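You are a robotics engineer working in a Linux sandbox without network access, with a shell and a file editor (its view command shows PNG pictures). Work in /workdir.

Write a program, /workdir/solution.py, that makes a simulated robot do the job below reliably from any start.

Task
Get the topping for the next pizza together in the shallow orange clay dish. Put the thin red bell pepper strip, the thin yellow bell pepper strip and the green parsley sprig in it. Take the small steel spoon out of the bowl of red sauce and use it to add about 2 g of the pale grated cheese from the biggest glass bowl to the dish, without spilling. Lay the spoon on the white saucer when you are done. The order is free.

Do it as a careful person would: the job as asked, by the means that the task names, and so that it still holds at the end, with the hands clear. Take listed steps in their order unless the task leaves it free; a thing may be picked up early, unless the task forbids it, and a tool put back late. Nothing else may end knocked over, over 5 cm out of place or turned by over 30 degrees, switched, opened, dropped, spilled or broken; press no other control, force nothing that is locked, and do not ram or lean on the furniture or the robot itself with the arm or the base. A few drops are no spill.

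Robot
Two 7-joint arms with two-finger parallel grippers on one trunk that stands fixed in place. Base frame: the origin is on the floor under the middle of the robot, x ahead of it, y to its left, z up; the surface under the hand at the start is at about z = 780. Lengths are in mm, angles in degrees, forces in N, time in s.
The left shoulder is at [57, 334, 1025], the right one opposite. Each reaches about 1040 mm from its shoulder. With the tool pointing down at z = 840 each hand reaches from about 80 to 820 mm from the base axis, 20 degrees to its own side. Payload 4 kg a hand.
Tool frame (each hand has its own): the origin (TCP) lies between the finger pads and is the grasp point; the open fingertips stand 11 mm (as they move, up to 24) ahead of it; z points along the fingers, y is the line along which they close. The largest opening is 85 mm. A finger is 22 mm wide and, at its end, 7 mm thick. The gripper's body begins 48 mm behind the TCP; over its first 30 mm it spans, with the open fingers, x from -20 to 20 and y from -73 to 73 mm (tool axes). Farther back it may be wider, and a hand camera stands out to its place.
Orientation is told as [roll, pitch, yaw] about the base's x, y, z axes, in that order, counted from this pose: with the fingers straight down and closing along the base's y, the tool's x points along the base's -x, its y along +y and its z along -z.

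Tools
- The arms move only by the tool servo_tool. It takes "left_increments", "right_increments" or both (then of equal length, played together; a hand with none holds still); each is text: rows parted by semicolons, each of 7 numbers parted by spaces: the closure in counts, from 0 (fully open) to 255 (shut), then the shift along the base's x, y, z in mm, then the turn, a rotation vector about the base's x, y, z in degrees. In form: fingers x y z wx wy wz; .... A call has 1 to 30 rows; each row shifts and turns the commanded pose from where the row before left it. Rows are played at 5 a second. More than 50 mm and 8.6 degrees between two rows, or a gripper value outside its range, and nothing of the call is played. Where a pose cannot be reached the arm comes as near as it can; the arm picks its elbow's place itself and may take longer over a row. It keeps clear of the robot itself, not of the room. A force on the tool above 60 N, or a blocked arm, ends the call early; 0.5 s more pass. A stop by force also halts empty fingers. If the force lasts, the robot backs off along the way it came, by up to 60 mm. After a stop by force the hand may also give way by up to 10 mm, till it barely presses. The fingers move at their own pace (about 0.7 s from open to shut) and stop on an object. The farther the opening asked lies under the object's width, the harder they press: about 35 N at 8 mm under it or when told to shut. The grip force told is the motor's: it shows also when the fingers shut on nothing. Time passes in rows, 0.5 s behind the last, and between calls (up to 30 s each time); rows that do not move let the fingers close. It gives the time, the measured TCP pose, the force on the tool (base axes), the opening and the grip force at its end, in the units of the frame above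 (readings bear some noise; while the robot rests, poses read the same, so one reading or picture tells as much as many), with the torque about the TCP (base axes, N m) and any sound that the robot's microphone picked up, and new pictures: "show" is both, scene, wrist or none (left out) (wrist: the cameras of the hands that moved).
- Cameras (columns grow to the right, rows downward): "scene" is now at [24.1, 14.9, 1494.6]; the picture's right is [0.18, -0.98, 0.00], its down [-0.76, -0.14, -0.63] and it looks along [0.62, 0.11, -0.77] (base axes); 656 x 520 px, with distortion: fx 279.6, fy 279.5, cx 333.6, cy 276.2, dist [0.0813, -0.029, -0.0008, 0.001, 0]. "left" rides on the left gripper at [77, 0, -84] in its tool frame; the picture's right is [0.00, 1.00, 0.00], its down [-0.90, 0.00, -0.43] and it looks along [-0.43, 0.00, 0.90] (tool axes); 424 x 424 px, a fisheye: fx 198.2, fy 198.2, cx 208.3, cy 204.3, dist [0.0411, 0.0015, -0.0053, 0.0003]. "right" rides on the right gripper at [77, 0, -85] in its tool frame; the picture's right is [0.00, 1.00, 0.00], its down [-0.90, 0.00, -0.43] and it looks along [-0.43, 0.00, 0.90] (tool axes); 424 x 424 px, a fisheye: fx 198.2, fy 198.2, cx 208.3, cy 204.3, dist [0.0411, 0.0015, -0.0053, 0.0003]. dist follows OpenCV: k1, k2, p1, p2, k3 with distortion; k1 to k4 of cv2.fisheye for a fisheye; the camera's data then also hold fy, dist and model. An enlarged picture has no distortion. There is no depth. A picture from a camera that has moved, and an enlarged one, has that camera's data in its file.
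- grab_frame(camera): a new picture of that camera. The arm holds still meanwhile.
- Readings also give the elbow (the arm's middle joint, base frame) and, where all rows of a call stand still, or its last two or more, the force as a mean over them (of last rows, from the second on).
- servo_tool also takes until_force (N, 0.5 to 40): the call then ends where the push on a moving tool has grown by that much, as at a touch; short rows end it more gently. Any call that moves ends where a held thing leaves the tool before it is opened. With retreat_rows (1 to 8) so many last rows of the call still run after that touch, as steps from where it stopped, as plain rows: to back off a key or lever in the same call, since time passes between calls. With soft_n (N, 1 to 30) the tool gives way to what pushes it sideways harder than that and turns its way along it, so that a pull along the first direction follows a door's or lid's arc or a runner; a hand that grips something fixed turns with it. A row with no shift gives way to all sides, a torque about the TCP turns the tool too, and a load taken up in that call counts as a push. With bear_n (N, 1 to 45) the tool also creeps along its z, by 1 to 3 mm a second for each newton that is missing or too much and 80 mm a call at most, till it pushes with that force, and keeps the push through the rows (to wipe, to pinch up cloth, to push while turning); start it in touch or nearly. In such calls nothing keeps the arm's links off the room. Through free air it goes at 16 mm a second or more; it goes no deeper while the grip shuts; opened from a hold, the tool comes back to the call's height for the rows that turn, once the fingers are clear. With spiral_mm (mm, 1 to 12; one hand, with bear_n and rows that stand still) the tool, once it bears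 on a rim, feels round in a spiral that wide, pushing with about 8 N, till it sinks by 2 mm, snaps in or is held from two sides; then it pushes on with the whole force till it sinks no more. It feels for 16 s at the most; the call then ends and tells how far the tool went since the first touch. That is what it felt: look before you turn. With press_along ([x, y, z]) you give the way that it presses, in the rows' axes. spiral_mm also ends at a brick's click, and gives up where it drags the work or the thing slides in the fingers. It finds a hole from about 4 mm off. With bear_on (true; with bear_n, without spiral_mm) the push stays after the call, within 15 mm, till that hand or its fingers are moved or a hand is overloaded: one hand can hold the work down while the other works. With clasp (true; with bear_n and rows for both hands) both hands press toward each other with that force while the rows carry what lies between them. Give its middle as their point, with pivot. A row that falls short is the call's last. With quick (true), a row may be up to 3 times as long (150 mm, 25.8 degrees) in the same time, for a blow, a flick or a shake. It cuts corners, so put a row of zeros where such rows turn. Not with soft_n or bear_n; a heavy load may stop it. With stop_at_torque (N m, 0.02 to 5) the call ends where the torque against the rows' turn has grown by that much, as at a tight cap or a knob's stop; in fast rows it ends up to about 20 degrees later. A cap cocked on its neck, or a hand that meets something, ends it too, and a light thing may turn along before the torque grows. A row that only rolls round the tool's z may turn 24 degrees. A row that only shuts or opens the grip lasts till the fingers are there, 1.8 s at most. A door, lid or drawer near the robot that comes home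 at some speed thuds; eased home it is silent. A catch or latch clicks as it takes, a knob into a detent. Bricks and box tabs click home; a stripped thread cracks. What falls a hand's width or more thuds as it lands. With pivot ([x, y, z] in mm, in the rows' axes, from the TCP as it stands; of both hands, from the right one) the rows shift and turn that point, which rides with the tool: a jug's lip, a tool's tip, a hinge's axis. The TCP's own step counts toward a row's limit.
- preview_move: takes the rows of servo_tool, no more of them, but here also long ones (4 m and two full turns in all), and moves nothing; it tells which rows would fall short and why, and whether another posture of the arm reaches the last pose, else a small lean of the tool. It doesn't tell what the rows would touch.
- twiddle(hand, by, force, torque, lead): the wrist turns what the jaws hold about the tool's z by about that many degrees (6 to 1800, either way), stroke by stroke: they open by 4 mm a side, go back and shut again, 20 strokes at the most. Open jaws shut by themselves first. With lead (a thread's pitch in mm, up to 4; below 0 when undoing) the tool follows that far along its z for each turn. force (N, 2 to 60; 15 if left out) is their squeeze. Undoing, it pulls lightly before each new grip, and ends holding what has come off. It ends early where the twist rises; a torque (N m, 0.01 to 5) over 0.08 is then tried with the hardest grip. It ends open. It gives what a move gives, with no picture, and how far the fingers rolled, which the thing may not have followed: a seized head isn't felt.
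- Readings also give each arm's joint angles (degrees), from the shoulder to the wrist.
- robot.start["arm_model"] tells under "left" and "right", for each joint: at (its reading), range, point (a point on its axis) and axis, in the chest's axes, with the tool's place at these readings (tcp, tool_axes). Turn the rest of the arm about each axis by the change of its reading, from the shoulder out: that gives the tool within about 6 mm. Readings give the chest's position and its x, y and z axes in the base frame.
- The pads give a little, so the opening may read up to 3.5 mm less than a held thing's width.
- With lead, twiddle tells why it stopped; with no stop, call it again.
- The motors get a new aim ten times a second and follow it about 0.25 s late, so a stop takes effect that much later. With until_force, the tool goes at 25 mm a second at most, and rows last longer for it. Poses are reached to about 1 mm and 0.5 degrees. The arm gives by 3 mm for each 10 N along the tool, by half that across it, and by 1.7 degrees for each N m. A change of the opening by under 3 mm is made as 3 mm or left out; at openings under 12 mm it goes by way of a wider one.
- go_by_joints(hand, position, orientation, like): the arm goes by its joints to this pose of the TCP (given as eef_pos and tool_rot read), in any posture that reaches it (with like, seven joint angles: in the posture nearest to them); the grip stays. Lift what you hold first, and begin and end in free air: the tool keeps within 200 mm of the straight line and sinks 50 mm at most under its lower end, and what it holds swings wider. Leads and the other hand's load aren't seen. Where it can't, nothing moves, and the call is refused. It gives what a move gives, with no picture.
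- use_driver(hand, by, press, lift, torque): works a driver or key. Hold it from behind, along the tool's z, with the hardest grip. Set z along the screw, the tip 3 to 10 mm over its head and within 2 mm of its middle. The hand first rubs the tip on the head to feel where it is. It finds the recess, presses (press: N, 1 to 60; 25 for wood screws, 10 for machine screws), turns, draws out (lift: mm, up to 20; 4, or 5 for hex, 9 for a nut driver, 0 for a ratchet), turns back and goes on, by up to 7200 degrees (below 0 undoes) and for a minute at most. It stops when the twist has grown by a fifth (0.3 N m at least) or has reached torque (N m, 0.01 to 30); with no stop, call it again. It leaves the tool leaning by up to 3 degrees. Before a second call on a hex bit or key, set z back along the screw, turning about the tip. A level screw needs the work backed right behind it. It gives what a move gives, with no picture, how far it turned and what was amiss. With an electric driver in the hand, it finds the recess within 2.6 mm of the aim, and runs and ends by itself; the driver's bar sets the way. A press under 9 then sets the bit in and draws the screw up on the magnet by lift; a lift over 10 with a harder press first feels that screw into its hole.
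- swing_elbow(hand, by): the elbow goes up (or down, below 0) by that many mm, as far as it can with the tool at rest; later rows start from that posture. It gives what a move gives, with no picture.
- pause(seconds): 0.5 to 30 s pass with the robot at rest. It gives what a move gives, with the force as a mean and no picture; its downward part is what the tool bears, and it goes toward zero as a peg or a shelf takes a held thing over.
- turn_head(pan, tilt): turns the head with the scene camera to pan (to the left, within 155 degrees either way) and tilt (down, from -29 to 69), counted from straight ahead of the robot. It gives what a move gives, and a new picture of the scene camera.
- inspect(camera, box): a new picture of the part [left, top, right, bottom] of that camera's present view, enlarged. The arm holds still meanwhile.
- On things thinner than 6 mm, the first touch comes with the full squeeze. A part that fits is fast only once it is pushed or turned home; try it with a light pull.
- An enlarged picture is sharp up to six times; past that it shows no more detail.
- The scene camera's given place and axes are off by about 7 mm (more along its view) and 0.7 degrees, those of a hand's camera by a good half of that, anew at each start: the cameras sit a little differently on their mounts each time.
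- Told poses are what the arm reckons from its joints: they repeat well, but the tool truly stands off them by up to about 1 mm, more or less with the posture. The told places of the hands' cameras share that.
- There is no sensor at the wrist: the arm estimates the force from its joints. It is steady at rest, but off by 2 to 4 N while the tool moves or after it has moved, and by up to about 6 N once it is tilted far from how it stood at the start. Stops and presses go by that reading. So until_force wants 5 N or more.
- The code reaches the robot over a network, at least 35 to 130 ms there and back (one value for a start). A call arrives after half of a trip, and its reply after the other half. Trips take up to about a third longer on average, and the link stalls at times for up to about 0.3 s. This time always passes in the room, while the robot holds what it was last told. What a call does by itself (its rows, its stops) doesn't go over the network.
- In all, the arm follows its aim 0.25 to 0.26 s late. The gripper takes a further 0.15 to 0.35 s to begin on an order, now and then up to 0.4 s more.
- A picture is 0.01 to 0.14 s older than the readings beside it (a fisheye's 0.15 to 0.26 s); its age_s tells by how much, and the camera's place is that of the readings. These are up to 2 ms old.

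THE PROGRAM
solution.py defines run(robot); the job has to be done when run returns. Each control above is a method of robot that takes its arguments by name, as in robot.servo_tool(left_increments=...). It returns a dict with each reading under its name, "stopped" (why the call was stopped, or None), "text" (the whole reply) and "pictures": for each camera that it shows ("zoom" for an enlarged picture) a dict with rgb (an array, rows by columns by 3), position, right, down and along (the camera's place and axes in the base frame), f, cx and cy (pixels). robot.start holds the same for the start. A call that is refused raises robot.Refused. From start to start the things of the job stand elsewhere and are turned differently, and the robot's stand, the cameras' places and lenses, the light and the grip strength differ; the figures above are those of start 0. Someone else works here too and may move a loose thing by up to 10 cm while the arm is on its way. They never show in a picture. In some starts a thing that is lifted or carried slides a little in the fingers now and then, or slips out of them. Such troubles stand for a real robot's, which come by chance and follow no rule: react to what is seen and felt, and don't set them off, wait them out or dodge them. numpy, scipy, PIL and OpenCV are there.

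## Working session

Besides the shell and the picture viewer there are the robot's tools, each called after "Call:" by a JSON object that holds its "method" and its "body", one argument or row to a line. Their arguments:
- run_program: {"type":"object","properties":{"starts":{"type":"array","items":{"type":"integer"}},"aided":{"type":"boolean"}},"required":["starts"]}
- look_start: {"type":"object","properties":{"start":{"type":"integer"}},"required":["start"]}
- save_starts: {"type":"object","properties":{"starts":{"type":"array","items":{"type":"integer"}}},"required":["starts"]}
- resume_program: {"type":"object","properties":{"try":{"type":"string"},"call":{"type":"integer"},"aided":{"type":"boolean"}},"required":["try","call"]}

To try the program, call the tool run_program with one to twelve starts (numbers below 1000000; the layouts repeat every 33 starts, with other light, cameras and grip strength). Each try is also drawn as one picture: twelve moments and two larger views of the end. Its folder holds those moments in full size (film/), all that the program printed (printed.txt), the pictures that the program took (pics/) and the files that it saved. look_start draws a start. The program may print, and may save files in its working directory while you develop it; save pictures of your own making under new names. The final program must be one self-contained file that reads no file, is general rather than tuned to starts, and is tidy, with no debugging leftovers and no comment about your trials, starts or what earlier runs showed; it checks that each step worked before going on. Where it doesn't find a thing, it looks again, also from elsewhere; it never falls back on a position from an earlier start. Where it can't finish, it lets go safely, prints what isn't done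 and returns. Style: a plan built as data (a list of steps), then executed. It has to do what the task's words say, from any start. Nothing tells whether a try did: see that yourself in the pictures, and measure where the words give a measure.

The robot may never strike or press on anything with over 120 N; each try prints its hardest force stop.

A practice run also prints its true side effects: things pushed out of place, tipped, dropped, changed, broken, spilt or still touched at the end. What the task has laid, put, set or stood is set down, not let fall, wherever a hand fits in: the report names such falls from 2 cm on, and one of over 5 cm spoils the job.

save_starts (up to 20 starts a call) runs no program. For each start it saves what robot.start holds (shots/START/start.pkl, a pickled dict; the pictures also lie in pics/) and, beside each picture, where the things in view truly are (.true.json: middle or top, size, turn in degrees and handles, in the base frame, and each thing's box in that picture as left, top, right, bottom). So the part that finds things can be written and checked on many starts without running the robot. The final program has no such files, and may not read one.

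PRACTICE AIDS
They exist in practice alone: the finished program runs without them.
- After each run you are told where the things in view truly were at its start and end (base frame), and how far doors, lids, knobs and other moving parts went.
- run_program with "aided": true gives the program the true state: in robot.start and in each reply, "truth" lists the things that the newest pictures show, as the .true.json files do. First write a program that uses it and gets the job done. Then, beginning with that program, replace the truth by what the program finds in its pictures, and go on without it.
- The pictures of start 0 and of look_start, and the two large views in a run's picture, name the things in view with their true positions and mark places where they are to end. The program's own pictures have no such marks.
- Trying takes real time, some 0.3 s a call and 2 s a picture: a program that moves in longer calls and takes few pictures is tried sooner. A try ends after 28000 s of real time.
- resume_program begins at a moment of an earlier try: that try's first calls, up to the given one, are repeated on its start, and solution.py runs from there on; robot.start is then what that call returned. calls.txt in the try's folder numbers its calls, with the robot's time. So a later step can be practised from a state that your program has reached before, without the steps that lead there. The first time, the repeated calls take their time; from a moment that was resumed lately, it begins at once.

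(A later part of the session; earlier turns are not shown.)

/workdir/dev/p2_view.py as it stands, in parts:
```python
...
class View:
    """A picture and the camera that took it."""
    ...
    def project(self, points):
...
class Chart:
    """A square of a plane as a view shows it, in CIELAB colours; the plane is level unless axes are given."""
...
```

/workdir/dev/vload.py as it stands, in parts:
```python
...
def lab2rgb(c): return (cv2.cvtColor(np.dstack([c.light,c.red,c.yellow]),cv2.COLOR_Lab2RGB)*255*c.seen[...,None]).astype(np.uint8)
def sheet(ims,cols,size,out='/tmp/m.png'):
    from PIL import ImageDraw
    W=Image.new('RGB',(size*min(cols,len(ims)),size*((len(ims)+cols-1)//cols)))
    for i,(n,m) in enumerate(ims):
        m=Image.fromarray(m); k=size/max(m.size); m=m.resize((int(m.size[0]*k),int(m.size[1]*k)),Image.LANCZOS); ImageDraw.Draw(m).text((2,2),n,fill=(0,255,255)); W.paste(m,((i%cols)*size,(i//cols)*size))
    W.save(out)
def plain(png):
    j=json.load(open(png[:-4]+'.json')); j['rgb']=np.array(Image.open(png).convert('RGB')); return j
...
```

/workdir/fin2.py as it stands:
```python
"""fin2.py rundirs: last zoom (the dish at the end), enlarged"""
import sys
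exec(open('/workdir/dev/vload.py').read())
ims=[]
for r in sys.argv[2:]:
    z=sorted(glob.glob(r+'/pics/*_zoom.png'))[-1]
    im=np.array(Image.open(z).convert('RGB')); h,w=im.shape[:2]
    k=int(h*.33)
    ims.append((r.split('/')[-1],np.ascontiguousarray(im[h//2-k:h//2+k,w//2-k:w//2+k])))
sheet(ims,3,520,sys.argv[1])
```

View /workdir/runs/058_start29/film.png

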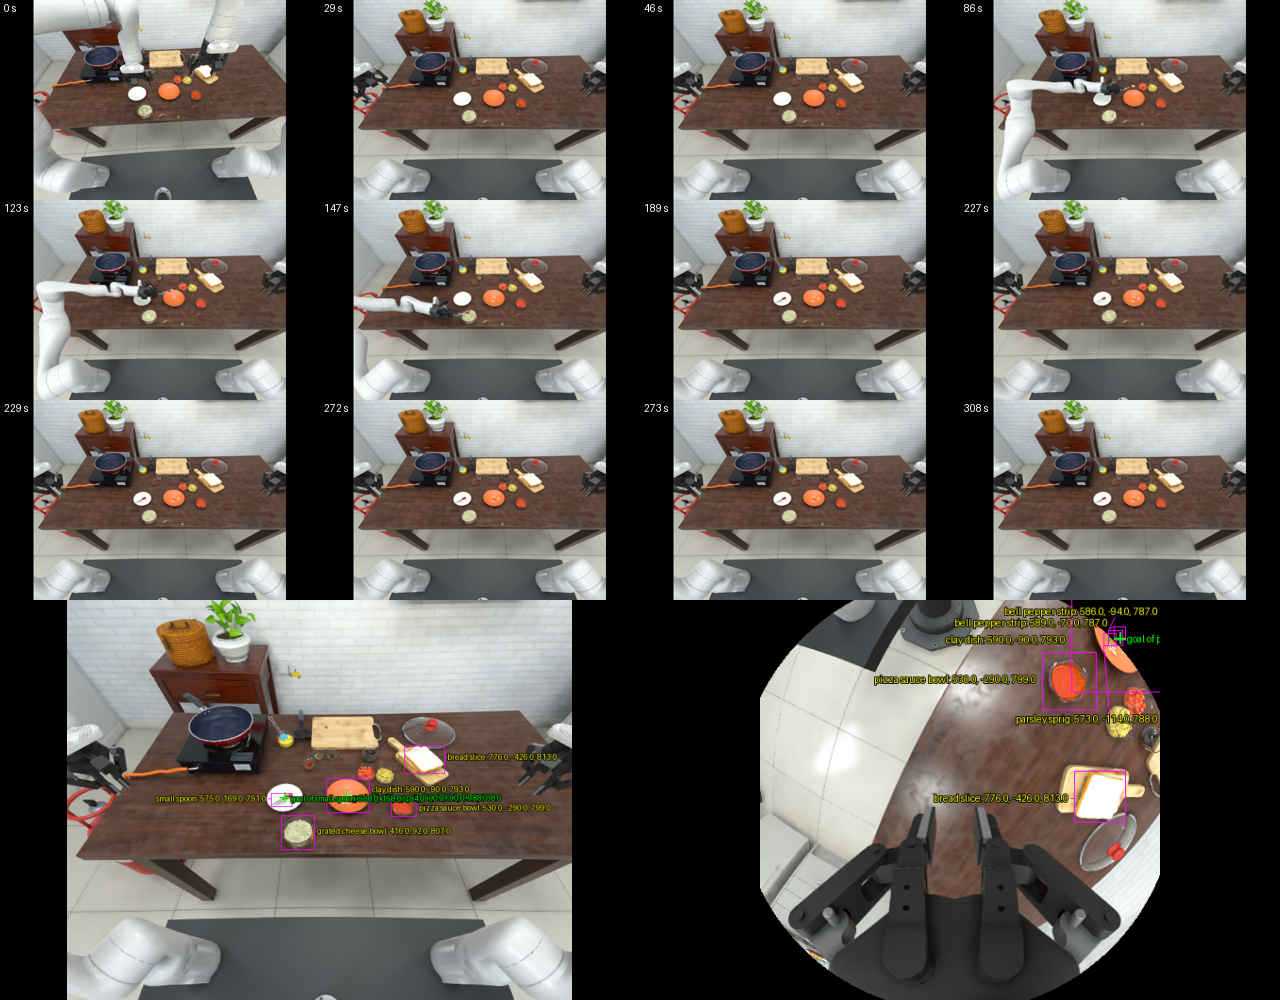

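```bash
cd /workdir && cat > fin3.py <<'EOF'
import sys
exec(open('/workdir/dev/vload.py').read())
ims=[]
for r in sys.argv[2:]:
    z=sorted(glob.glob(r+'/pics/*_scene.png'))[-1]
    im=np.array(Image.open(z).convert('RGB'))
    ims.append((r.split('/')[-1],np.ascontiguousarray(im[190:350,170:470])))
from PIL import ImageDraw
W=Image.new('RGB',(3*600,320*((len(ims)+2)//3)))
for i,(n,m) in enumerate(ims):
    m=Image.fromarray(m).resize((600,320),Image.LANCZOS); ImageDraw.Draw(m).text((2,2),n,fill=(0,255,255)); W.paste(m,((i%3)*600,(i//3)*320))
W.save(sys.argv[1])
EOF
python fin3.py /tmp/c.png runs/058_start*
```

```text
(no output)
```

View /tmp/c.png

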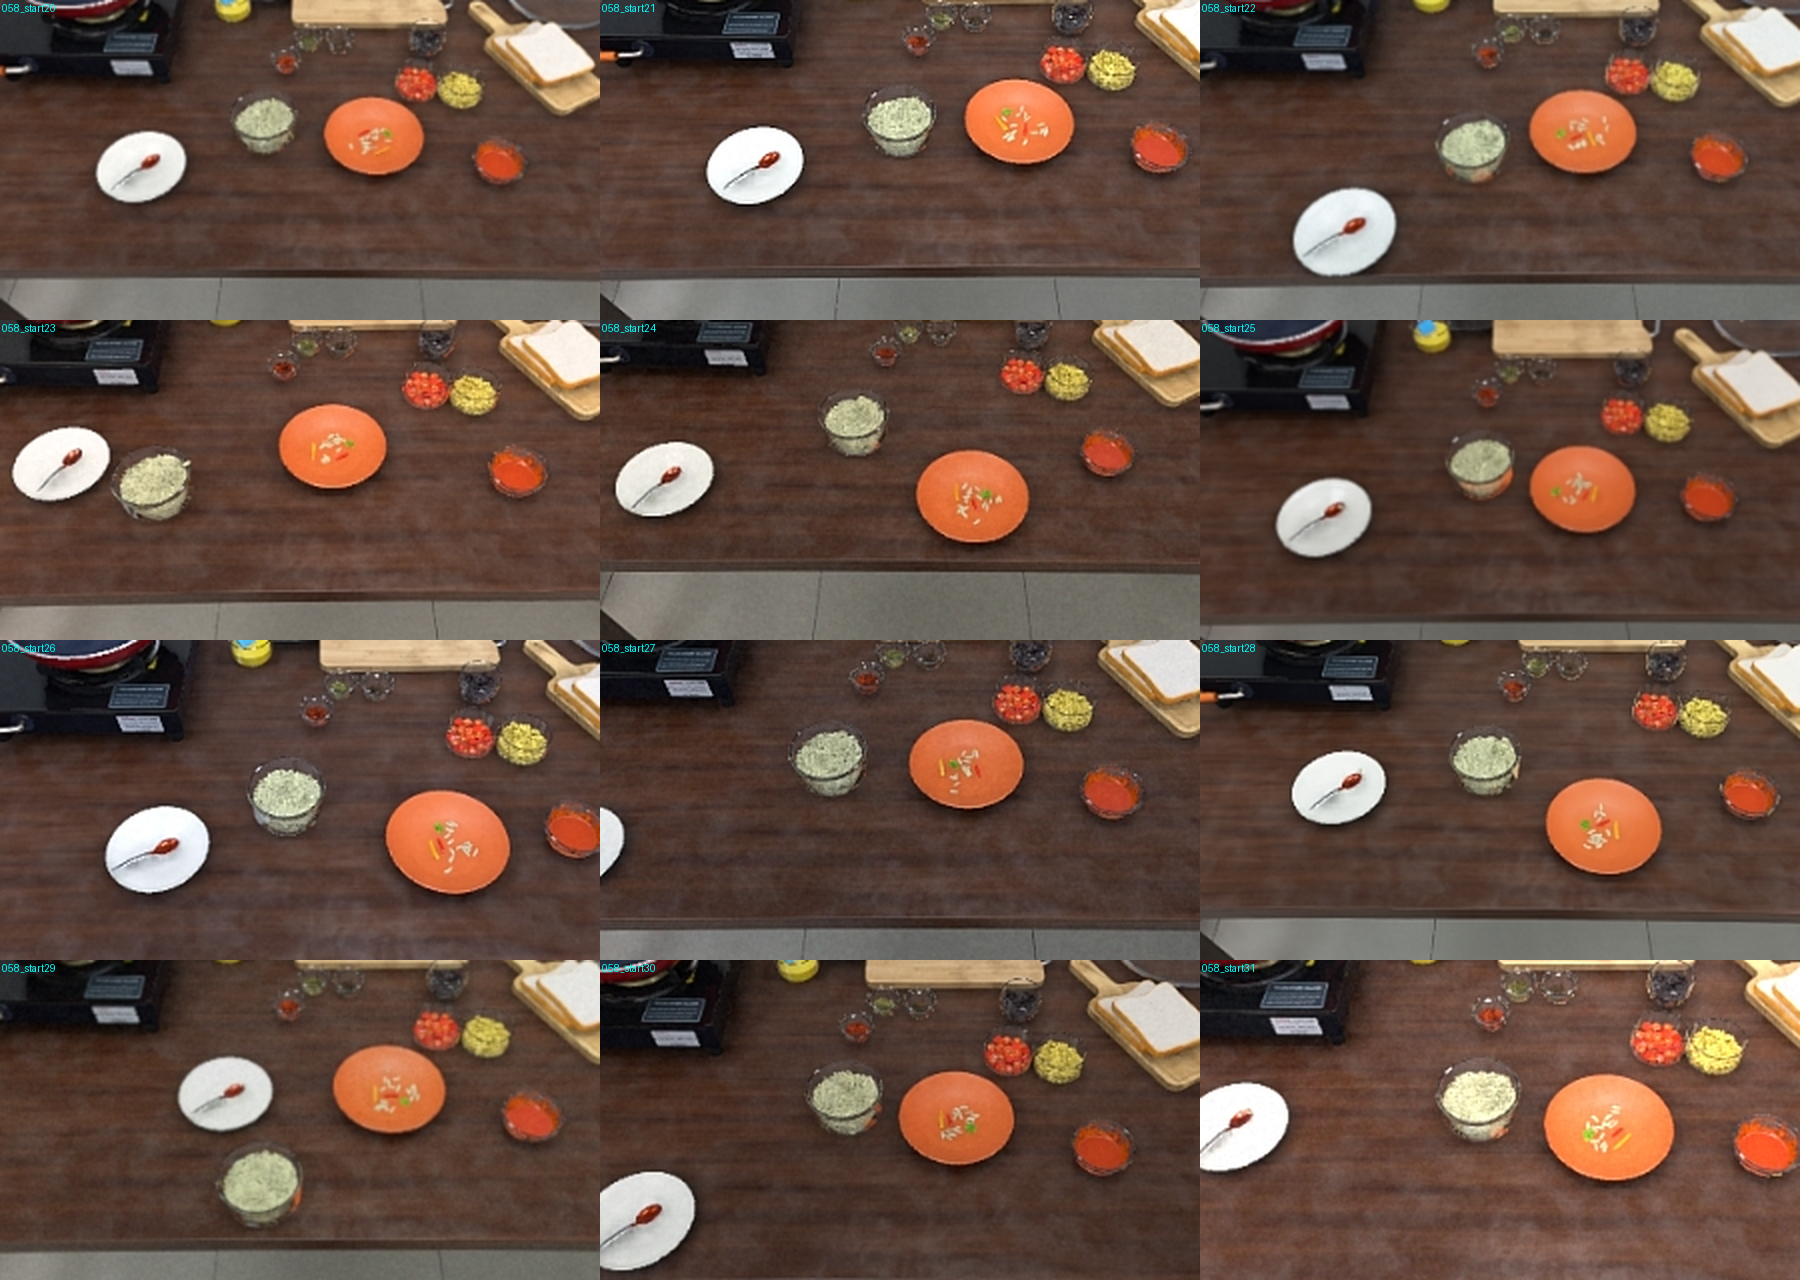

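```bash
cd /workdir && cat > fin4.py <<'EOF'
import sys
exec(open('/workdir/dev/vload.py').read())
S={20:(528,293),21:(514,260),22:(415,258),23:(567,401),24:(536,392),25:(458,311),26:(465,238),27:(449,497),28:(550,285),29:(588,158),30:(380,378),31:(521,401)}
ims=[]
for s,p in S.items():
    best=None
    for z in sorted(glob.glob(f'runs/058_start{s}/pics/*_zoom.png')):
        j=json.load(open(z[:-4]+'.json'))
        if j['position'][2]<1400: continue
        pic=plain(z); v=View(pic); px=v.project(np.array([*p,784.])); h,w=pic['rgb'].shape[:2]
        if np.abs(px-(w/2,h/2)).max()<h*.15 and pic['f']>1200: best=(z,pic)
    ims.append((f'{s} '+best[0][-12:],best[1]['rgb']))
sheet(ims,4,440,'/tmp/d.png')
ims=[]
for z in sorted(glob.glob('runs/058_start23/pics/*_zoom.png'))[::-1]:
    pic=plain(z)
    if pic['position'][2]<1400: continue
    c=Chart(View(pic),np.array([512,247,820.]),90,.3)
    if c.seen.mean()>.99: ims.append((z[-12:],np.ascontiguousarray(lab2rgb(c)[::-1,::-1])))
    if len(ims)==2: break
sheet(ims,2,600,'/tmp/e.png')
EOF
python fin4.py; grep -n "left the tool" -B3 -A3 runs/058_start20/calls.txt | cut -c1-200 | head -30
```

```text
(no output)
```

View /tmp/d.png

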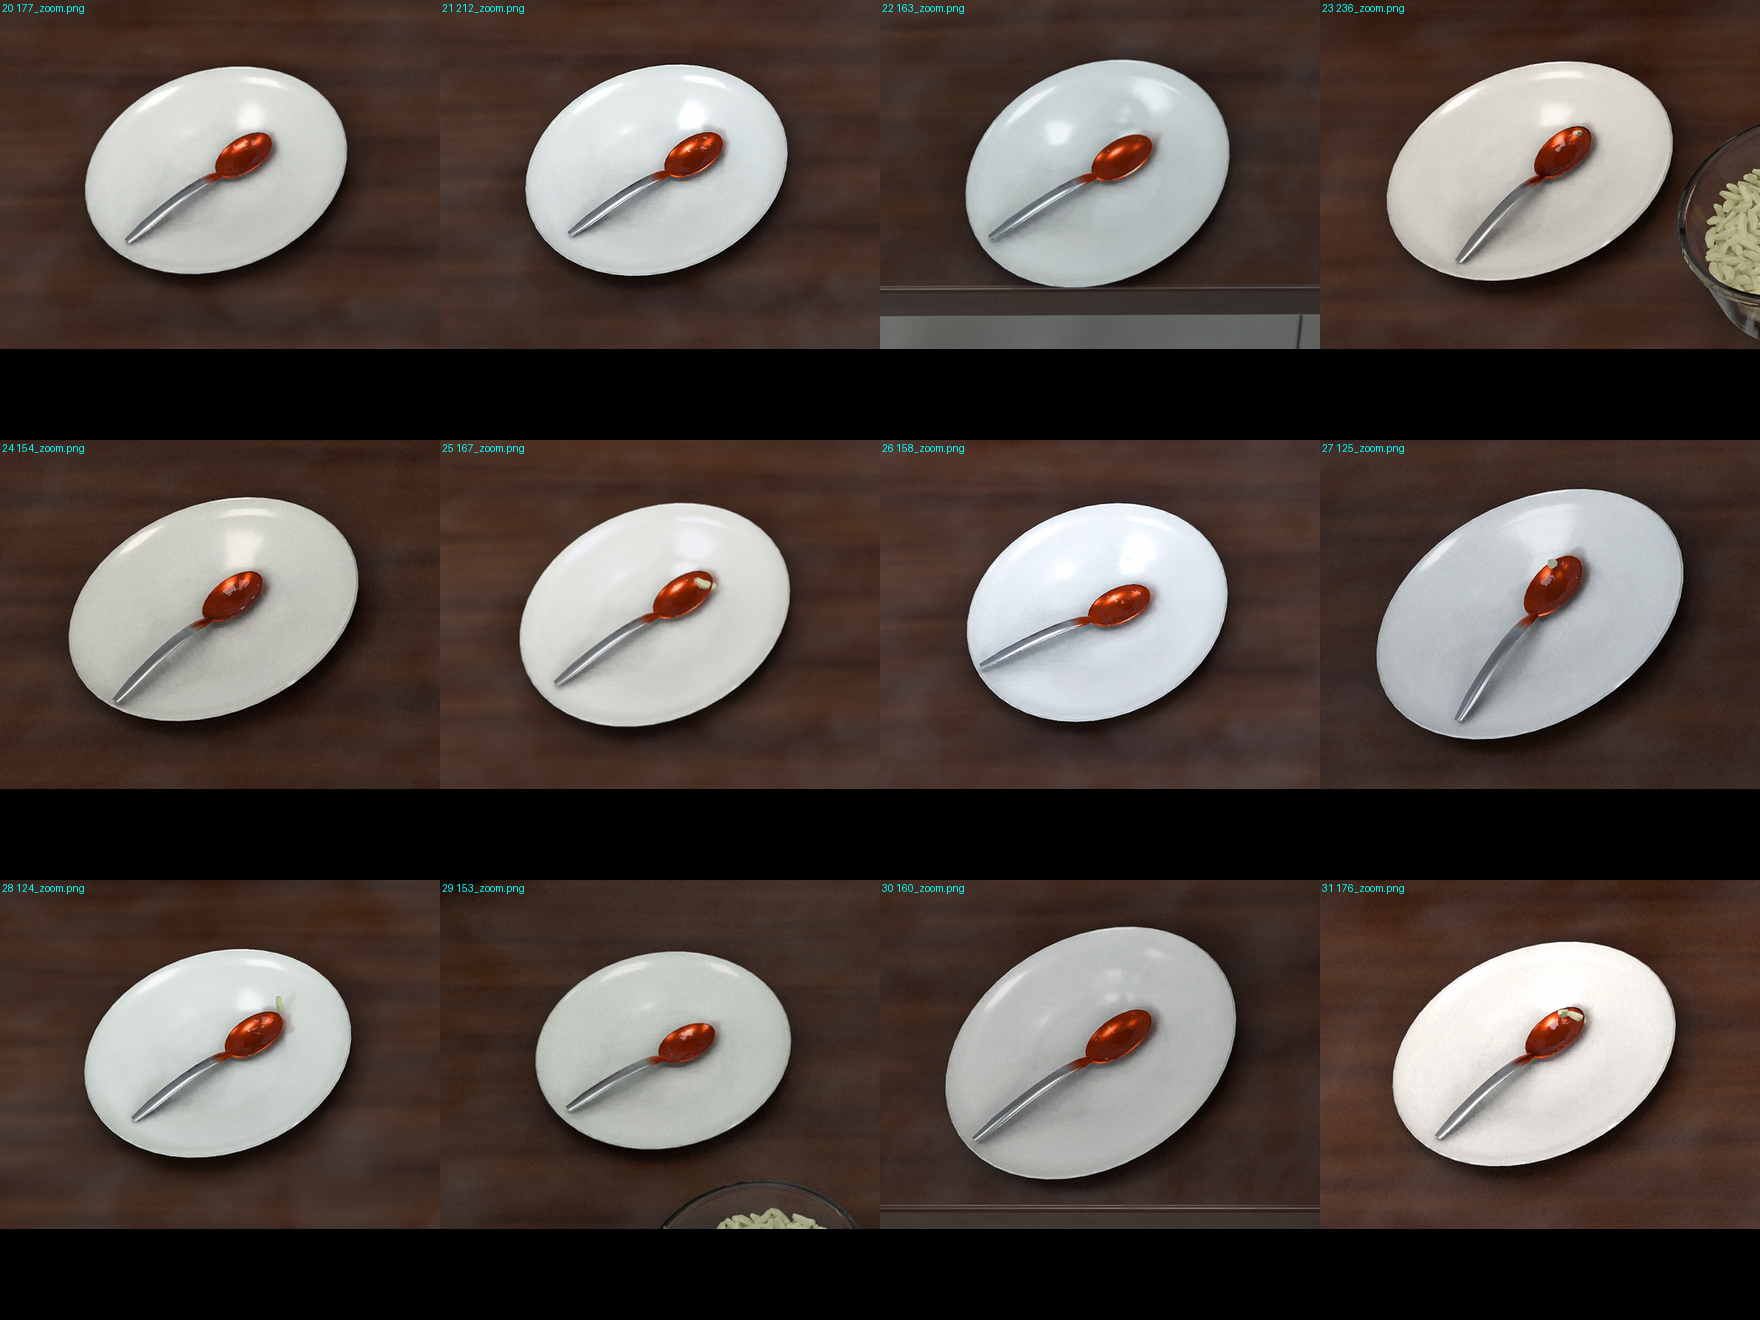

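View /tmp/e.png

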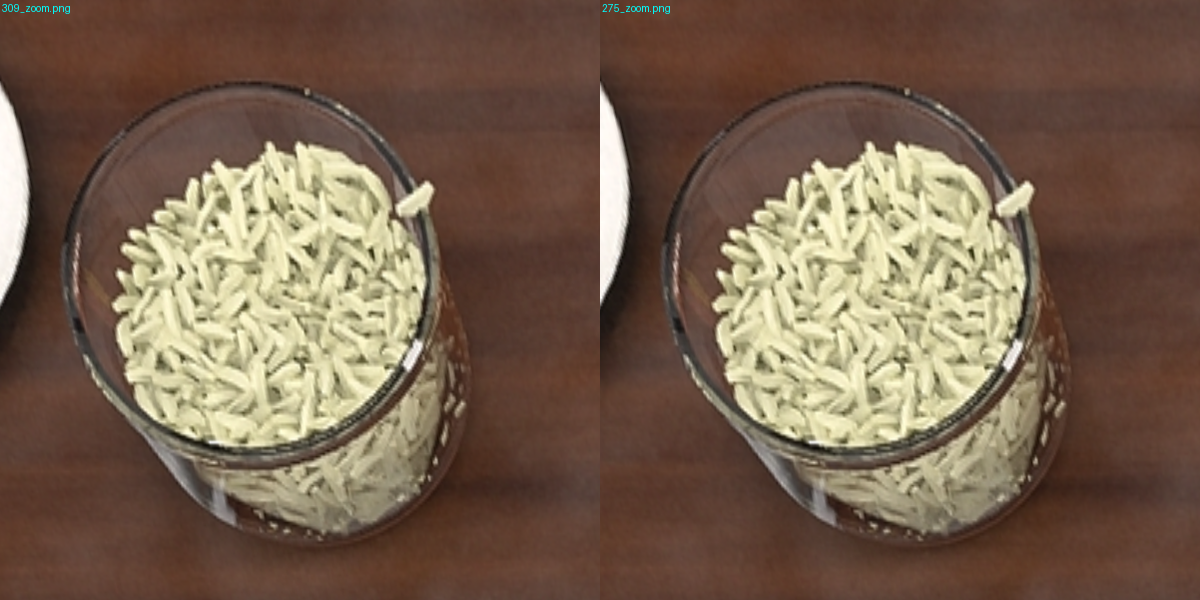

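Call:
{"method": "run_program", "body": {
  "starts": [32,53,54,55,56,57,58,59,60,61,62,63]
}}

```text
start 32: the program ran to its end; ended at 384 s after 290 calls; force stops 0; side effects: none; picture: runs/059_start32/film.png
truly, at the start (base frame, mm): bell pepper strip middle [502.0, 106.0, 782.0], turned 156.0 degrees; clay dish middle [590.0, -90.0, 793.0], turned -90.0 degrees; bell pepper strip middle [486.0, -198.0, 782.0], turned 58.0 degrees; small spoon middle [518.0, -274.0, 806.0], turned 126.0 degrees; grated cheese bowl middle [590.0, 110.0, 807.0], turned -90.0 degrees; saucer top [416.0, 446.0, 784.0], turned -180.0 degrees; pizza sauce bowl middle [530.0, -290.0, 799.0], turned 90.0 degrees; saucer middle [416.0, 446.0, 788.0], turned -180.0 degrees; sweetcorn bowl middle [705.0, -256.0, 799.0], turned -90.0 degrees; diced tomato bowl middle [721.0, -178.0, 799.0], turned -90.0 degrees
truly, at the end (base frame, mm): bell pepper strip middle [590.0, -72.0, 788.0], turned 165.0 degrees; clay dish middle [593.0, -98.0, 793.0], turned -90.0 degrees; bell pepper strip middle [608.0, -114.0, 788.0], turned -13.0 degrees; parsley sprig middle [566.0, -107.0, 788.0], turned -53.0 degrees; small spoon middle [403.0, 448.0, 790.0], turned 147.0 degrees; grated cheese bowl middle [590.0, 110.0, 807.0], turned -90.0 degrees; saucer top [416.0, 446.0, 784.0], turned -180.0 degrees; saucer middle [416.0, 446.0, 788.0], turned -180.0 degrees; pizza sauce bowl middle [530.0, -290.0, 799.0], turned 90.0 degrees; bread slice middle [776.0, -426.0, 813.0]
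Setback in 'put the red pepper strip in the dish': the left arm was stopped in row 11 (left hand): the held thing left the tool; the commanded pose is now the measured one
Setback in 'put the yellow pepper strip in the dish': the right arm was stopped in row 24 (right hand): the held thing left the tool; the commanded pose is now the measured one
The topping is in the dish and the spoon on the saucer.

start 53: the program ran to its end; ended at 361 s after 288 calls; force stops 0; side effects: bell pepper strip was let fall 4 cm into its place; picture: runs/059_start53/film.png
truly, at the start (base frame, mm): bell pepper strip middle [397.0, 82.0, 782.0], turned 89.0 degrees; clay dish middle [590.0, -90.0, 793.0], turned -90.0 degrees; bell pepper strip middle [444.0, -89.0, 782.0], turned 19.0 degrees; parsley sprig middle [392.0, 2.0, 784.0], turned -105.0 degrees; small spoon middle [518.0, -274.0, 806.0], turned 126.0 degrees; grated cheese bowl middle [609.0, 97.0, 807.0], turned -6.0 degrees; saucer top [528.0, 293.0, 784.0], turned -11.0 degrees; saucer middle [528.0, 293.0, 788.0], turned -11.0 degrees; pizza sauce bowl middle [530.0, -290.0, 799.0], turned 90.0 degrees; chilli flake bowl middle [773.0, 68.0, 795.0], turned -90.0 degrees; oregano bowl middle [835.0, 27.0, 795.0], turned -90.0 degrees; sweetcorn bowl middle [705.0, -256.0, 799.0], turned -90.0 degrees; diced tomato bowl middle [721.0, -178.0, 799.0], turned -90.0 degrees; pan support middle [853.0, 416.0, 883.0], turned -90.0 degrees; pizza seasoning bowl middle [830.0, -34.0, 795.0], turned -90.0 degrees
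truly, at the end (base frame, mm): bell pepper strip middle [548.0, -91.0, 787.0], turned -99.0 degrees; clay dish middle [590.0, -90.0, 793.0], turned -90.0 degrees; bell pepper strip middle [590.0, -97.0, 787.0], turned -180.0 degrees; parsley sprig middle [592.0, -64.0, 788.0], turned -127.0 degrees; small spoon middle [515.0, 300.0, 790.0], turned 140.0 degrees; grated cheese bowl middle [609.0, 97.0, 807.0], turned -6.0 degrees; saucer top [528.0, 293.0, 784.0], turned -11.0 degrees; pizza sauce bowl middle [530.0, -290.0, 799.0], turned 90.0 degrees; saucer middle [528.0, 293.0, 788.0], turned -11.0 degrees; bread slice middle [776.0, -426.0, 813.0]
Setback in 'put the yellow pepper strip in the dish': the right arm was stopped in row 11 (right hand): the held thing left the tool; the commanded pose is now the measured one
The topping is in the dish and the spoon on the saucer.

start 54: the program ran to its end; ended at 295 s after 224 calls; force stops 0; side effects: none; picture: runs/059_start54/film.png
truly, at the start (base frame, mm): bell pepper strip middle [481.0, -220.0, 782.0], turned -102.0 degrees; clay dish middle [590.0, -140.0, 793.0], turned -90.0 degrees; bell pepper strip middle [473.0, -121.0, 782.0], turned -148.0 degrees; parsley sprig middle [483.0, -56.0, 784.0], turned 33.0 degrees; small spoon middle [518.0, -324.0, 806.0], turned 126.0 degrees; grated cheese bowl middle [582.0, 45.0, 807.0], turned -41.0 degrees; saucer top [514.0, 260.0, 784.0], turned -85.0 degrees; pizza sauce bowl middle [530.0, -340.0, 799.0], turned 90.0 degrees; saucer middle [514.0, 260.0, 788.0], turned -85.0 degrees; sweetcorn bowl middle [705.0, -306.0, 799.0], turned -90.0 degrees; diced tomato bowl middle [721.0, -228.0, 799.0], turned -90.0 degrees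; chilli flake bowl middle [773.0, 18.0, 795.0], turned -90.0 degrees; bread slice middle [776.0, -476.0, 813.0]
truly, at the end (base frame, mm): bell pepper strip middle [592.0, -121.0, 787.0], turned -179.0 degrees; clay dish middle [590.0, -140.0, 793.0], turned -90.0 degrees; bell pepper strip middle [591.0, -142.0, 787.0], turned -76.0 degrees; parsley sprig middle [605.0, -169.0, 788.0], turned 83.0 degrees; small spoon middle [500.0, 266.0, 790.0], turned 141.0 degrees; grated cheese bowl middle [582.0, 45.0, 807.0], turned -41.0 degrees; saucer top [514.0, 260.0, 784.0], turned -85.0 degrees; pizza sauce bowl middle [530.0, -340.0, 799.0], turned 90.0 degrees; saucer middle [514.0, 260.0, 788.0], turned -85.0 degrees; bread slice middle [776.0, -476.0, 813.0]; sweetcorn bowl middle [705.0, -306.0, 799.0], turned -90.0 degrees
The topping is in the dish and the spoon on the saucer.

start 55: the program ran to its end; ended at 229 s after 181 calls; force stops 0; side effects: none; picture: runs/059_start55/film.png
truly, at the start (base frame, mm): bell pepper strip middle [471.0, -76.0, 782.0], turned 26.0 degrees; clay dish middle [590.0, -90.0, 793.0], turned -90.0 degrees; bell pepper strip middle [482.0, -38.0, 782.0], turned 91.0 degrees; parsley sprig middle [358.0, -25.0, 784.0], turned -70.0 degrees; small spoon middle [518.0, -274.0, 806.0], turned 126.0 degrees; grated cheese bowl middle [550.0, 82.0, 807.0], turned 77.0 degrees; saucer top [415.0, 258.0, 784.0], turned -160.0 degrees; saucer middle [415.0, 258.0, 788.0], turned -160.0 degrees; pizza sauce bowl middle [530.0, -290.0, 799.0], turned 90.0 degrees; chilli flake bowl middle [773.0, 68.0, 795.0], turned -90.0 degrees; pan support middle [853.0, 416.0, 883.0], turned -90.0 degrees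; sweetcorn bowl middle [705.0, -256.0, 799.0], turned -90.0 degrees; diced tomato bowl middle [721.0, -178.0, 799.0], turned -90.0 degrees
truly, at the end (base frame, mm): bell pepper strip middle [587.0, -72.0, 787.0], turned -163.0 degrees; clay dish middle [590.0, -90.0, 793.0], turned -90.0 degrees; bell pepper strip middle [582.0, -97.0, 787.0], turned 168.0 degrees; parsley sprig middle [581.0, -111.0, 788.0], turned -163.0 degrees; small spoon middle [406.0, 269.0, 790.0], turned 129.0 degrees; grated cheese bowl middle [550.0, 82.0, 807.0], turned 77.0 degrees; saucer top [415.0, 258.0, 784.0], turned -160.0 degrees; pizza sauce bowl middle [530.0, -290.0, 799.0], turned 90.0 degrees; saucer middle [415.0, 258.0, 788.0], turned -160.0 degrees; bread slice middle [776.0, -426.0, 813.0]
The topping is in the dish and the spoon on the saucer.

start 56: the program ran to its end; ended at 273 s after 204 calls; force stops 0; side effects: none; picture: runs/059_start56/film.png
truly, at the start (base frame, mm): bell pepper strip middle [382.0, 252.0, 782.0], turned 36.0 degrees; clay dish middle [591.0, -16.0, 793.0], turned -164.0 degrees; bell pepper strip middle [394.0, -204.0, 782.0], turned 84.0 degrees; parsley sprig middle [379.0, -76.0, 784.0], turned 154.0 degrees; small spoon middle [518.0, -274.0, 806.0], turned 126.0 degrees; grated cheese bowl middle [512.0, 247.0, 807.0], turned 180.0 degrees; saucer top [567.0, 401.0, 784.0], turned 7.0 degrees; pizza sauce bowl middle [530.0, -290.0, 799.0], turned 90.0 degrees; sweetcorn bowl middle [705.0, -256.0, 799.0], turned -90.0 degrees; diced tomato bowl middle [721.0, -178.0, 799.0], turned -90.0 degrees; olive bowl middle [828.0, -205.0, 803.0], turned -90.0 degrees; saucer middle [567.0, 401.0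, 788.0], turned 7.0 degrees; bread slice middle [776.0, -426.0, 813.0]; bread slice middle [794.0, -408.0, 800.0]; serving board middle [814.0, -394.0, 788.0], turned -61.0 degrees; pizza seasoning bowl middle [830.0, -35.0, 795.0], turned -90.0 degrees
truly, at the end (base frame, mm): bell pepper strip middle [599.0, -44.0, 787.0], turned 15.0 degrees; clay dish middle [591.0, -16.0, 793.0], turned -164.0 degrees; bell pepper strip middle [582.0, -22.0, 787.0], turned 73.0 degrees; parsley sprig middle [605.0, 9.0, 788.0], turned 52.0 degrees; small spoon middle [552.0, 409.0, 791.0], turned 159.0 degrees; grated cheese bowl middle [512.0, 247.0, 807.0], turned 180.0 degrees; saucer top [567.0, 401.0, 784.0], turned 7.0 degrees; saucer middle [567.0, 401.0, 788.0], turned 7.0 degrees; pizza sauce bowl middle [531.0, -290.0, 799.0], turned 89.0 degrees; bread slice middle [776.0, -426.0, 813.0]
The topping is in the dish and the spoon on the saucer.

start 57: the program ran to its end; ended at 285 s after 225 calls; force stops 0; side effects: none; picture: runs/059_start57/film.png
truly, at the start (base frame, mm): bell pepper strip middle [641.0, -89.0, 782.0], turned -77.0 degrees; clay dish middle [502.0, -76.0, 793.0], turned -178.0 degrees; small spoon middle [568.0, -274.0, 806.0], turned 126.0 degrees; grated cheese bowl middle [640.0, 110.0, 807.0], turned -90.0 degrees; saucer top [536.0, 392.0, 784.0], turned -96.0 degrees; pizza sauce bowl middle [580.0, -290.0, 799.0], turned 90.0 degrees; saucer middle [536.0, 392.0, 788.0], turned -96.0 degrees; sweetcorn bowl middle [755.0, -256.0, 799.0], turned -90.0 degrees; diced tomato bowl middle [771.0, -178.0, 799.0], turned -90.0 degrees
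truly, at the end (base frame, mm): bell pepper strip middle [509.0, -57.0, 787.0], turned -134.0 degrees; clay dish middle [502.0, -76.0, 793.0], turned -178.0 degrees; bell pepper strip middle [504.0, -85.0, 787.0], turned 45.0 degrees; parsley sprig middle [480.0, -96.0, 788.0], turned -131.0 degrees; small spoon middle [521.0, 399.0, 791.0], turned 153.0 degrees; grated cheese bowl middle [640.0, 110.0, 807.0], turned -90.0 degrees; saucer top [536.0, 392.0, 784.0], turned -96.0 degrees; saucer middle [536.0, 392.0, 788.0], turned -96.0 degrees; pizza sauce bowl middle [581.0, -290.0, 799.0], turned 90.0 degrees
The topping is in the dish and the spoon on the saucer.

start 58: the program ran to its end; ended at 270 s after 210 calls; force stops 0; side effects: none; picture: runs/059_start58/film.png
truly, at the start (base frame, mm): bell pepper strip middle [442.0, 55.0, 782.0], turned 2.0 degrees; clay dish middle [506.0, -95.0, 793.0], turned 5.0 degrees; parsley sprig middle [310.0, -371.0, 784.0], turned -34.0 degrees; small spoon middle [468.0, -274.0, 806.0], turned 126.0 degrees; grated cheese bowl middle [547.0, 71.0, 807.0], turned 87.0 degrees; saucer top [458.0, 311.0, 784.0], turned -34.0 degrees; pizza sauce bowl middle [480.0, -290.0, 799.0], turned 90.0 degrees; saucer middle [458.0, 311.0, 788.0], turned -34.0 degrees; sweetcorn bowl middle [655.0, -256.0, 799.0], turned -90.0 degrees; chilli flake bowl middle [723.0, 68.0, 795.0], turned -90.0 degrees; diced tomato bowl middle [671.0, -178.0, 799.0], turned -90.0 degrees
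truly, at the end (base frame, mm): bell pepper strip middle [499.0, -122.0, 787.0], turned 165.0 degrees; clay dish middle [506.0, -95.0, 793.0], turned 5.0 degrees; bell pepper strip middle [505.0, -111.0, 787.0], turned -13.0 degrees; parsley sprig middle [511.0, -68.0, 788.0], turned 77.0 degrees; small spoon middle [449.0, 320.0, 790.0], turned 142.0 degrees; grated cheese bowl middle [547.0, 71.0, 807.0], turned 87.0 degrees; saucer top [458.0, 311.0, 784.0], turned -34.0 degrees; saucer middle [458.0, 311.0, 788.0], turned -34.0 degrees; pizza sauce bowl middle [480.0, -290.0, 799.0], turned 90.0 degrees; bread slice middle [726.0, -426.0, 813.0]; bread slice middle [744.0, -408.0, 800.0]; serving board middle [764.0, -394.0, 788.0], turned -61.0 degrees; pan support middle [803.0, 416.0, 883.0], turned -90.0 degrees; sweetcorn bowl middle [655.0, -256.0, 799.0], turned -90.0 degrees; frying pan middle [864.0, 476.0, 929.0], turned 46.0 degrees
The topping is in the dish and the spoon on the saucer.

start 59: the program ran to its end; ended at 342 s after 249 calls; force stops 0; side effects: none; picture: runs/059_start59/film.png
truly, at the start (base frame, mm): bell pepper strip middle [362.0, 20.0, 782.0], turned 22.0 degrees; clay dish middle [469.0, -164.0, 793.0], turned -95.0 degrees; bell pepper strip middle [417.0, 69.0, 782.0], turned -133.0 degrees; parsley sprig middle [383.0, -338.0, 784.0], turned 35.0 degrees; small spoon middle [468.0, -324.0, 806.0], turned 126.0 degrees; grated cheese bowl middle [540.0, 60.0, 807.0], turned -90.0 degrees; saucer top [465.0, 238.0, 784.0], turned -150.0 degrees; pizza sauce bowl middle [480.0, -340.0, 799.0], turned 90.0 degrees; saucer middle [465.0, 238.0, 788.0], turned -150.0 degrees; sweetcorn bowl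 middle [655.0, -306.0, 799.0], turned -90.0 degrees; bread slice middle [726.0, -476.0, 813.0]; diced tomato bowl middle [671.0, -228.0, 799.0], turned -90.0 degrees; bread slice middle [744.0, -458.0, 800.0]; serving board middle [764.0, -444.0, 788.0], turned -60.0 degrees; chilli flake bowl middle [723.0, 18.0, 795.0], turned -90.0 degrees; olive bowl middle [778.0, -254.0, 803.0], turned -90.0 degrees
truly, at the end (base frame, mm): bell pepper strip middle [484.0, -184.0, 787.0], turned -151.0 degrees; clay dish middle [469.0, -164.0, 793.0], turned -95.0 degrees; bell pepper strip middle [460.0, -141.0, 787.0], turned -45.0 degrees; parsley sprig middle [456.0, -192.0, 788.0], turned 71.0 degrees; small spoon middle [457.0, 249.0, 790.0], turned 131.0 degrees; grated cheese bowl middle [540.0, 60.0, 807.0], turned -90.0 degrees; saucer top [465.0, 238.0, 784.0], turned -150.0 degrees; pizza sauce bowl middle [480.0, -340.0, 799.0], turned 90.0 degrees; saucer middle [465.0, 238.0, 788.0], turned -150.0 degrees; bread slice middle [726.0, -476.0, 813.0]; sweetcorn bowl middle [655.0, -306.0, 799.0], turned -90.0 degrees; bread slice middle [744.0, -458.0, 800.0]; serving board middle [764.0, -444.0, 788.0], turned -60.0 degrees; pan support middle [803.0, 366.0, 883.0], turned -90.0 degrees
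The topping is in the dish and the spoon on the saucer.

start 60: the program ran to its end; ended at 299 s after 227 calls; force stops 0; side effects: none; picture: runs/059_start60/film.png
truly, at the start (base frame, mm): bell pepper strip middle [511.0, 84.0, 782.0], turned 13.0 degrees; clay dish middle [590.0, -40.0, 793.0], turned -90.0 degrees; bell pepper strip middle [374.0, 35.0, 782.0], turned -55.0 degrees; parsley sprig middle [466.0, 70.0, 784.0], turned 116.0 degrees; small spoon middle [518.0, -224.0, 806.0], turned 126.0 degrees; grated cheese bowl middle [590.0, 160.0, 807.0], turned -90.0 degrees; saucer top [449.0, 497.0, 784.0], turned 125.0 degrees; pizza sauce bowl middle [530.0, -240.0, 799.0], turned 90.0 degrees; diced tomato bowl middle [721.0, -128.0, 799.0], turned -90.0 degrees; sweetcorn bowl middle [705.0, -206.0, 799.0], turned -90.0 degrees; saucer middle [449.0, 497.0, 788.0], turned 125.0 degrees; olive bowl middle [828.0, -155.0, 803.0], turned -90.0 degrees; pizza seasoning bowl middle [830.0, 15.0, 795.0], turned -90.0 degrees; chilli flake bowl middle [773.0, 118.0, 795.0], turned -90.0 degrees; oregano bowl middle [835.0, 77.0, 795.0], turned -90.0 degrees; bread slice middle [776.0, -376.0, 813.0]
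truly, at the end (base frame, mm): bell pepper strip middle [590.0, -16.0, 787.0], turned -164.0 degrees; clay dish middle [590.0, -40.0, 793.0], turned -90.0 degrees; bell pepper strip middle [601.0, -28.0, 787.0], turned 165.0 degrees; parsley sprig middle [621.0, -46.0, 788.0], turned -9.0 degrees; small spoon middle [434.0, 498.0, 791.0], turned 167.0 degrees; grated cheese bowl middle [590.0, 160.0, 807.0], turned -90.0 degrees; saucer top [449.0, 497.0, 784.0], turned 125.0 degrees; saucer middle [449.0, 497.0, 788.0], turned 125.0 degrees; pizza sauce bowl middle [530.0, -240.0, 799.0], turned 90.0 degrees
The topping is in the dish and the spoon on the saucer.

start 61: the program ran to its end; ended at 311 s after 232 calls; force stops 0; side effects: none; picture: runs/059_start61/film.png
truly, at the start (base frame, mm): bell pepper strip middle [440.0, 77.0, 782.0], turned -57.0 degrees; clay dish middle [478.0, -119.0, 793.0], turned -109.0 degrees; small spoon middle [518.0, -324.0, 806.0], turned 126.0 degrees; grated cheese bowl middle [590.0, 60.0, 807.0], turned -90.0 degrees; saucer top [550.0, 285.0, 784.0], turned 73.0 degrees; pizza sauce bowl middle [530.0, -340.0, 799.0], turned 90.0 degrees; saucer middle [550.0, 285.0, 788.0], turned 73.0 degrees; sweetcorn bowl middle [705.0, -306.0, 799.0], turned -90.0 degrees; diced tomato bowl middle [721.0, -228.0, 799.0], turned -90.0 degrees
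truly, at the end (base frame, mm): bell pepper strip middle [483.0, -93.0, 787.0], turned -165.0 degrees; clay dish middle [478.0, -119.0, 793.0], turned -109.0 degrees; bell pepper strip middle [486.0, -112.0, 787.0], turned 90.0 degrees; parsley sprig middle [444.0, -123.0, 788.0], turned -133.0 degrees; small spoon middle [538.0, 291.0, 790.0], turned 145.0 degrees; grated cheese bowl middle [590.0, 60.0, 807.0], turned -90.0 degrees; saucer top [550.0, 285.0, 784.0], turned 73.0 degrees; pizza sauce bowl middle [530.0, -340.0, 799.0], turned 90.0 degrees; saucer middle [550.0, 285.0, 788.0], turned 73.0 degrees; bread slice middle [776.0, -476.0, 813.0]; sweetcorn bowl middle [705.0, -306.0, 799.0], turned -90.0 degrees
The topping is in the dish and the spoon on the saucer.

start 62: the program ran to its end; ended at 278 s after 209 calls; force stops 0; side effects: none; picture: runs/059_start62/film.png
truly, at the start (base frame, mm): bell pepper strip middle [391.0, -19.0, 782.0], turned 121.0 degrees; clay dish middle [590.0, -90.0, 793.0], turned -90.0 degrees; bell pepper strip middle [445.0, -256.0, 782.0], turned 128.0 degrees; parsley sprig middle [368.0, -136.0, 784.0], turned 85.0 degrees; small spoon middle [518.0, -274.0, 806.0], turned 126.0 degrees; grated cheese bowl middle [416.0, 92.0, 807.0], turned -158.0 degrees; saucer top [588.0, 158.0, 784.0], turned -86.0 degrees; saucer middle [588.0, 158.0, 788.0], turned -86.0 degrees; pizza sauce bowl middle [530.0, -290.0, 799.0], turned 90.0 degrees; chilli flake bowl middle [773.0, 68.0, 795.0], turned -90.0 degrees; sweetcorn bowl middle [705.0, -256.0, 799.0], turned -90.0 degrees; oregano bowl middle [835.0, 27.0, 795.0], turned -90.0 degrees; diced tomato bowl middle [721.0, -178.0,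 799.0], turned -90.0 degrees; pizza seasoning bowl middle [830.0, -35.0, 795.0], turned -90.0 degrees; bread slice middle [776.0, -426.0, 813.0]; bread slice middle [794.0, -408.0, 800.0]
truly, at the end (base frame, mm): bell pepper strip middle [589.0, -66.0, 787.0], turned 0.0 degrees; clay dish middle [590.0, -90.0, 793.0], turned -90.0 degrees; bell pepper strip middle [590.0, -93.0, 787.0], turned -60.0 degrees; parsley sprig middle [598.0, -118.0, 788.0], turned -45.0 degrees; small spoon middle [576.0, 171.0, 791.0], turned 134.0 degrees; grated cheese bowl middle [416.0, 92.0, 807.0], turned -158.0 degrees; saucer top [588.0, 158.0, 784.0], turned -86.0 degrees; pizza sauce bowl middle [530.0, -290.0, 799.0], turned 89.0 degrees; bread slice middle [776.0, -426.0, 813.0]
The topping is in the dish and the spoon on the saucer.

start 63: the program ran to its end; ended at 406 s after 309 calls; force stops 0; side effects: none; picture: runs/059_start63/film.png
truly, at the start (base frame, mm): bell pepper strip middle [336.0, -52.0, 782.0], turned 37.0 degrees; clay dish middle [540.0, -40.0, 793.0], turned -90.0 degrees; bell pepper strip middle [351.0, 115.0, 782.0], turned -110.0 degrees; parsley sprig middle [440.0, 113.0, 784.0], turned 98.0 degrees; small spoon middle [468.0, -224.0, 806.0], turned 126.0 degrees; grated cheese bowl middle [567.0, 123.0, 807.0], turned -104.0 degrees; saucer top [380.0, 378.0, 784.0], turned -85.0 degrees; pizza sauce bowl middle [480.0, -240.0, 799.0], turned 90.0 degrees; diced tomato bowl middle [671.0, -128.0, 799.0], turned -90.0 degrees; saucer middle [380.0, 378.0, 788.0], turned -85.0 degrees; sweetcorn bowl middle [655.0, -206.0, 799.0], turned -90.0 degrees; olive bowl middle [778.0, -155.0, 803.0], turned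 -90.0 degrees; pizza seasoning bowl middle [780.0, 15.0, 795.0], turned -90.0 degrees; chilli flake bowl middle [723.0, 118.0, 795.0], turned -90.0 degrees; oregano bowl middle [785.0, 77.0, 795.0], turned -90.0 degrees; bread slice middle [726.0, -376.0, 813.0]
truly, at the end (base frame, mm): bell pepper strip middle [549.0, -16.0, 787.0], turned 166.0 degrees; clay dish middle [540.0, -40.0, 793.0], turned -90.0 degrees; bell pepper strip middle [553.0, -31.0, 787.0], turned -28.0 degrees; parsley sprig middle [541.0, -47.0, 788.0], turned 6.0 degrees; small spoon middle [367.0, 387.0, 791.0], turned 136.0 degrees; grated cheese bowl middle [567.0, 123.0, 807.0], turned -104.0 degrees; saucer top [380.0, 378.0, 784.0], turned -85.0 degrees; saucer middle [380.0, 378.0, 788.0], turned -85.0 degrees; pizza sauce bowl middle [480.0, -240.0, 799.0], turned 89.0 degrees; bread slice middle [726.0, -376.0, 813.0]; pan support middle [803.0, 466.0, 883.0], turned -90.0 degrees; frying pan middle [864.0, 526.0, 929.0], turned 46.0 degrees; bread slice middle [744.0, -358.0, 800.0]; serving board middle [764.0, -344.0, 788.0], turned -61.0 degrees
The topping is in the dish and the spoon on the saucer.
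```

```bash
cd /workdir && cmp solution.py runs/059_start32/solution.py && echo same
python fin2.py /tmp/a.png runs/059_start{32,53,54,55,56,57}; python fin2.py /tmp/b.png runs/059_start{58,59,60,61,62,63}
cat > fin5.py <<'EOF'
import sys
exec(open('/workdir/dev/vload.py').read())
from PIL import ImageDraw
S={32:(416,446),20:(528,293),21:(514,260),22:(415,258),23:(567,401),24:(536,392),25:(458,311),26:(465,238),27:(449,497),28:(550,285),29:(588,158),30:(380,378)}
ims=[];tabs=[]
for r in sorted(glob.glob('runs/059_start*')):
    s=int(r.split('start')[1]); p=S[s%33]; best=None
    for z in sorted(glob.glob(r+'/pics/*_zoom.png')):
        j=json.load(open(z[:-4]+'.json'))
        if j['position'][2]<1400: continue
        pic=plain(z); px=View(pic).project(np.array([*p,784.])); h,w=pic['rgb'].shape[:2]
        if np.abs(px-(w/2,h/2)).max()<h*.15 and pic['f']>1200: best=(z,pic)
    ims.append((f'{s}',best[1]['rgb']))
    tabs.append((str(s),np.array(Image.open(sorted(glob.glob(r+'/pics/*_scene.png'))[-1]).convert('RGB'))[190:350,130:490]))
sheet(ims,4,380,'/tmp/d.png')
W=Image.new('RGB',(3*630,280*4))
for i,(n,m) in enumerate(tabs):
    m=Image.fromarray(m).resize((630,280),Image.LANCZOS); ImageDraw.Draw(m).text((2,2),n,fill=(0,255,255)); W.paste(m,((i%3)*630,(i//3)*280))
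W.save('/tmp/c.png')
EOF
python fin5.py
```

```text
same
```

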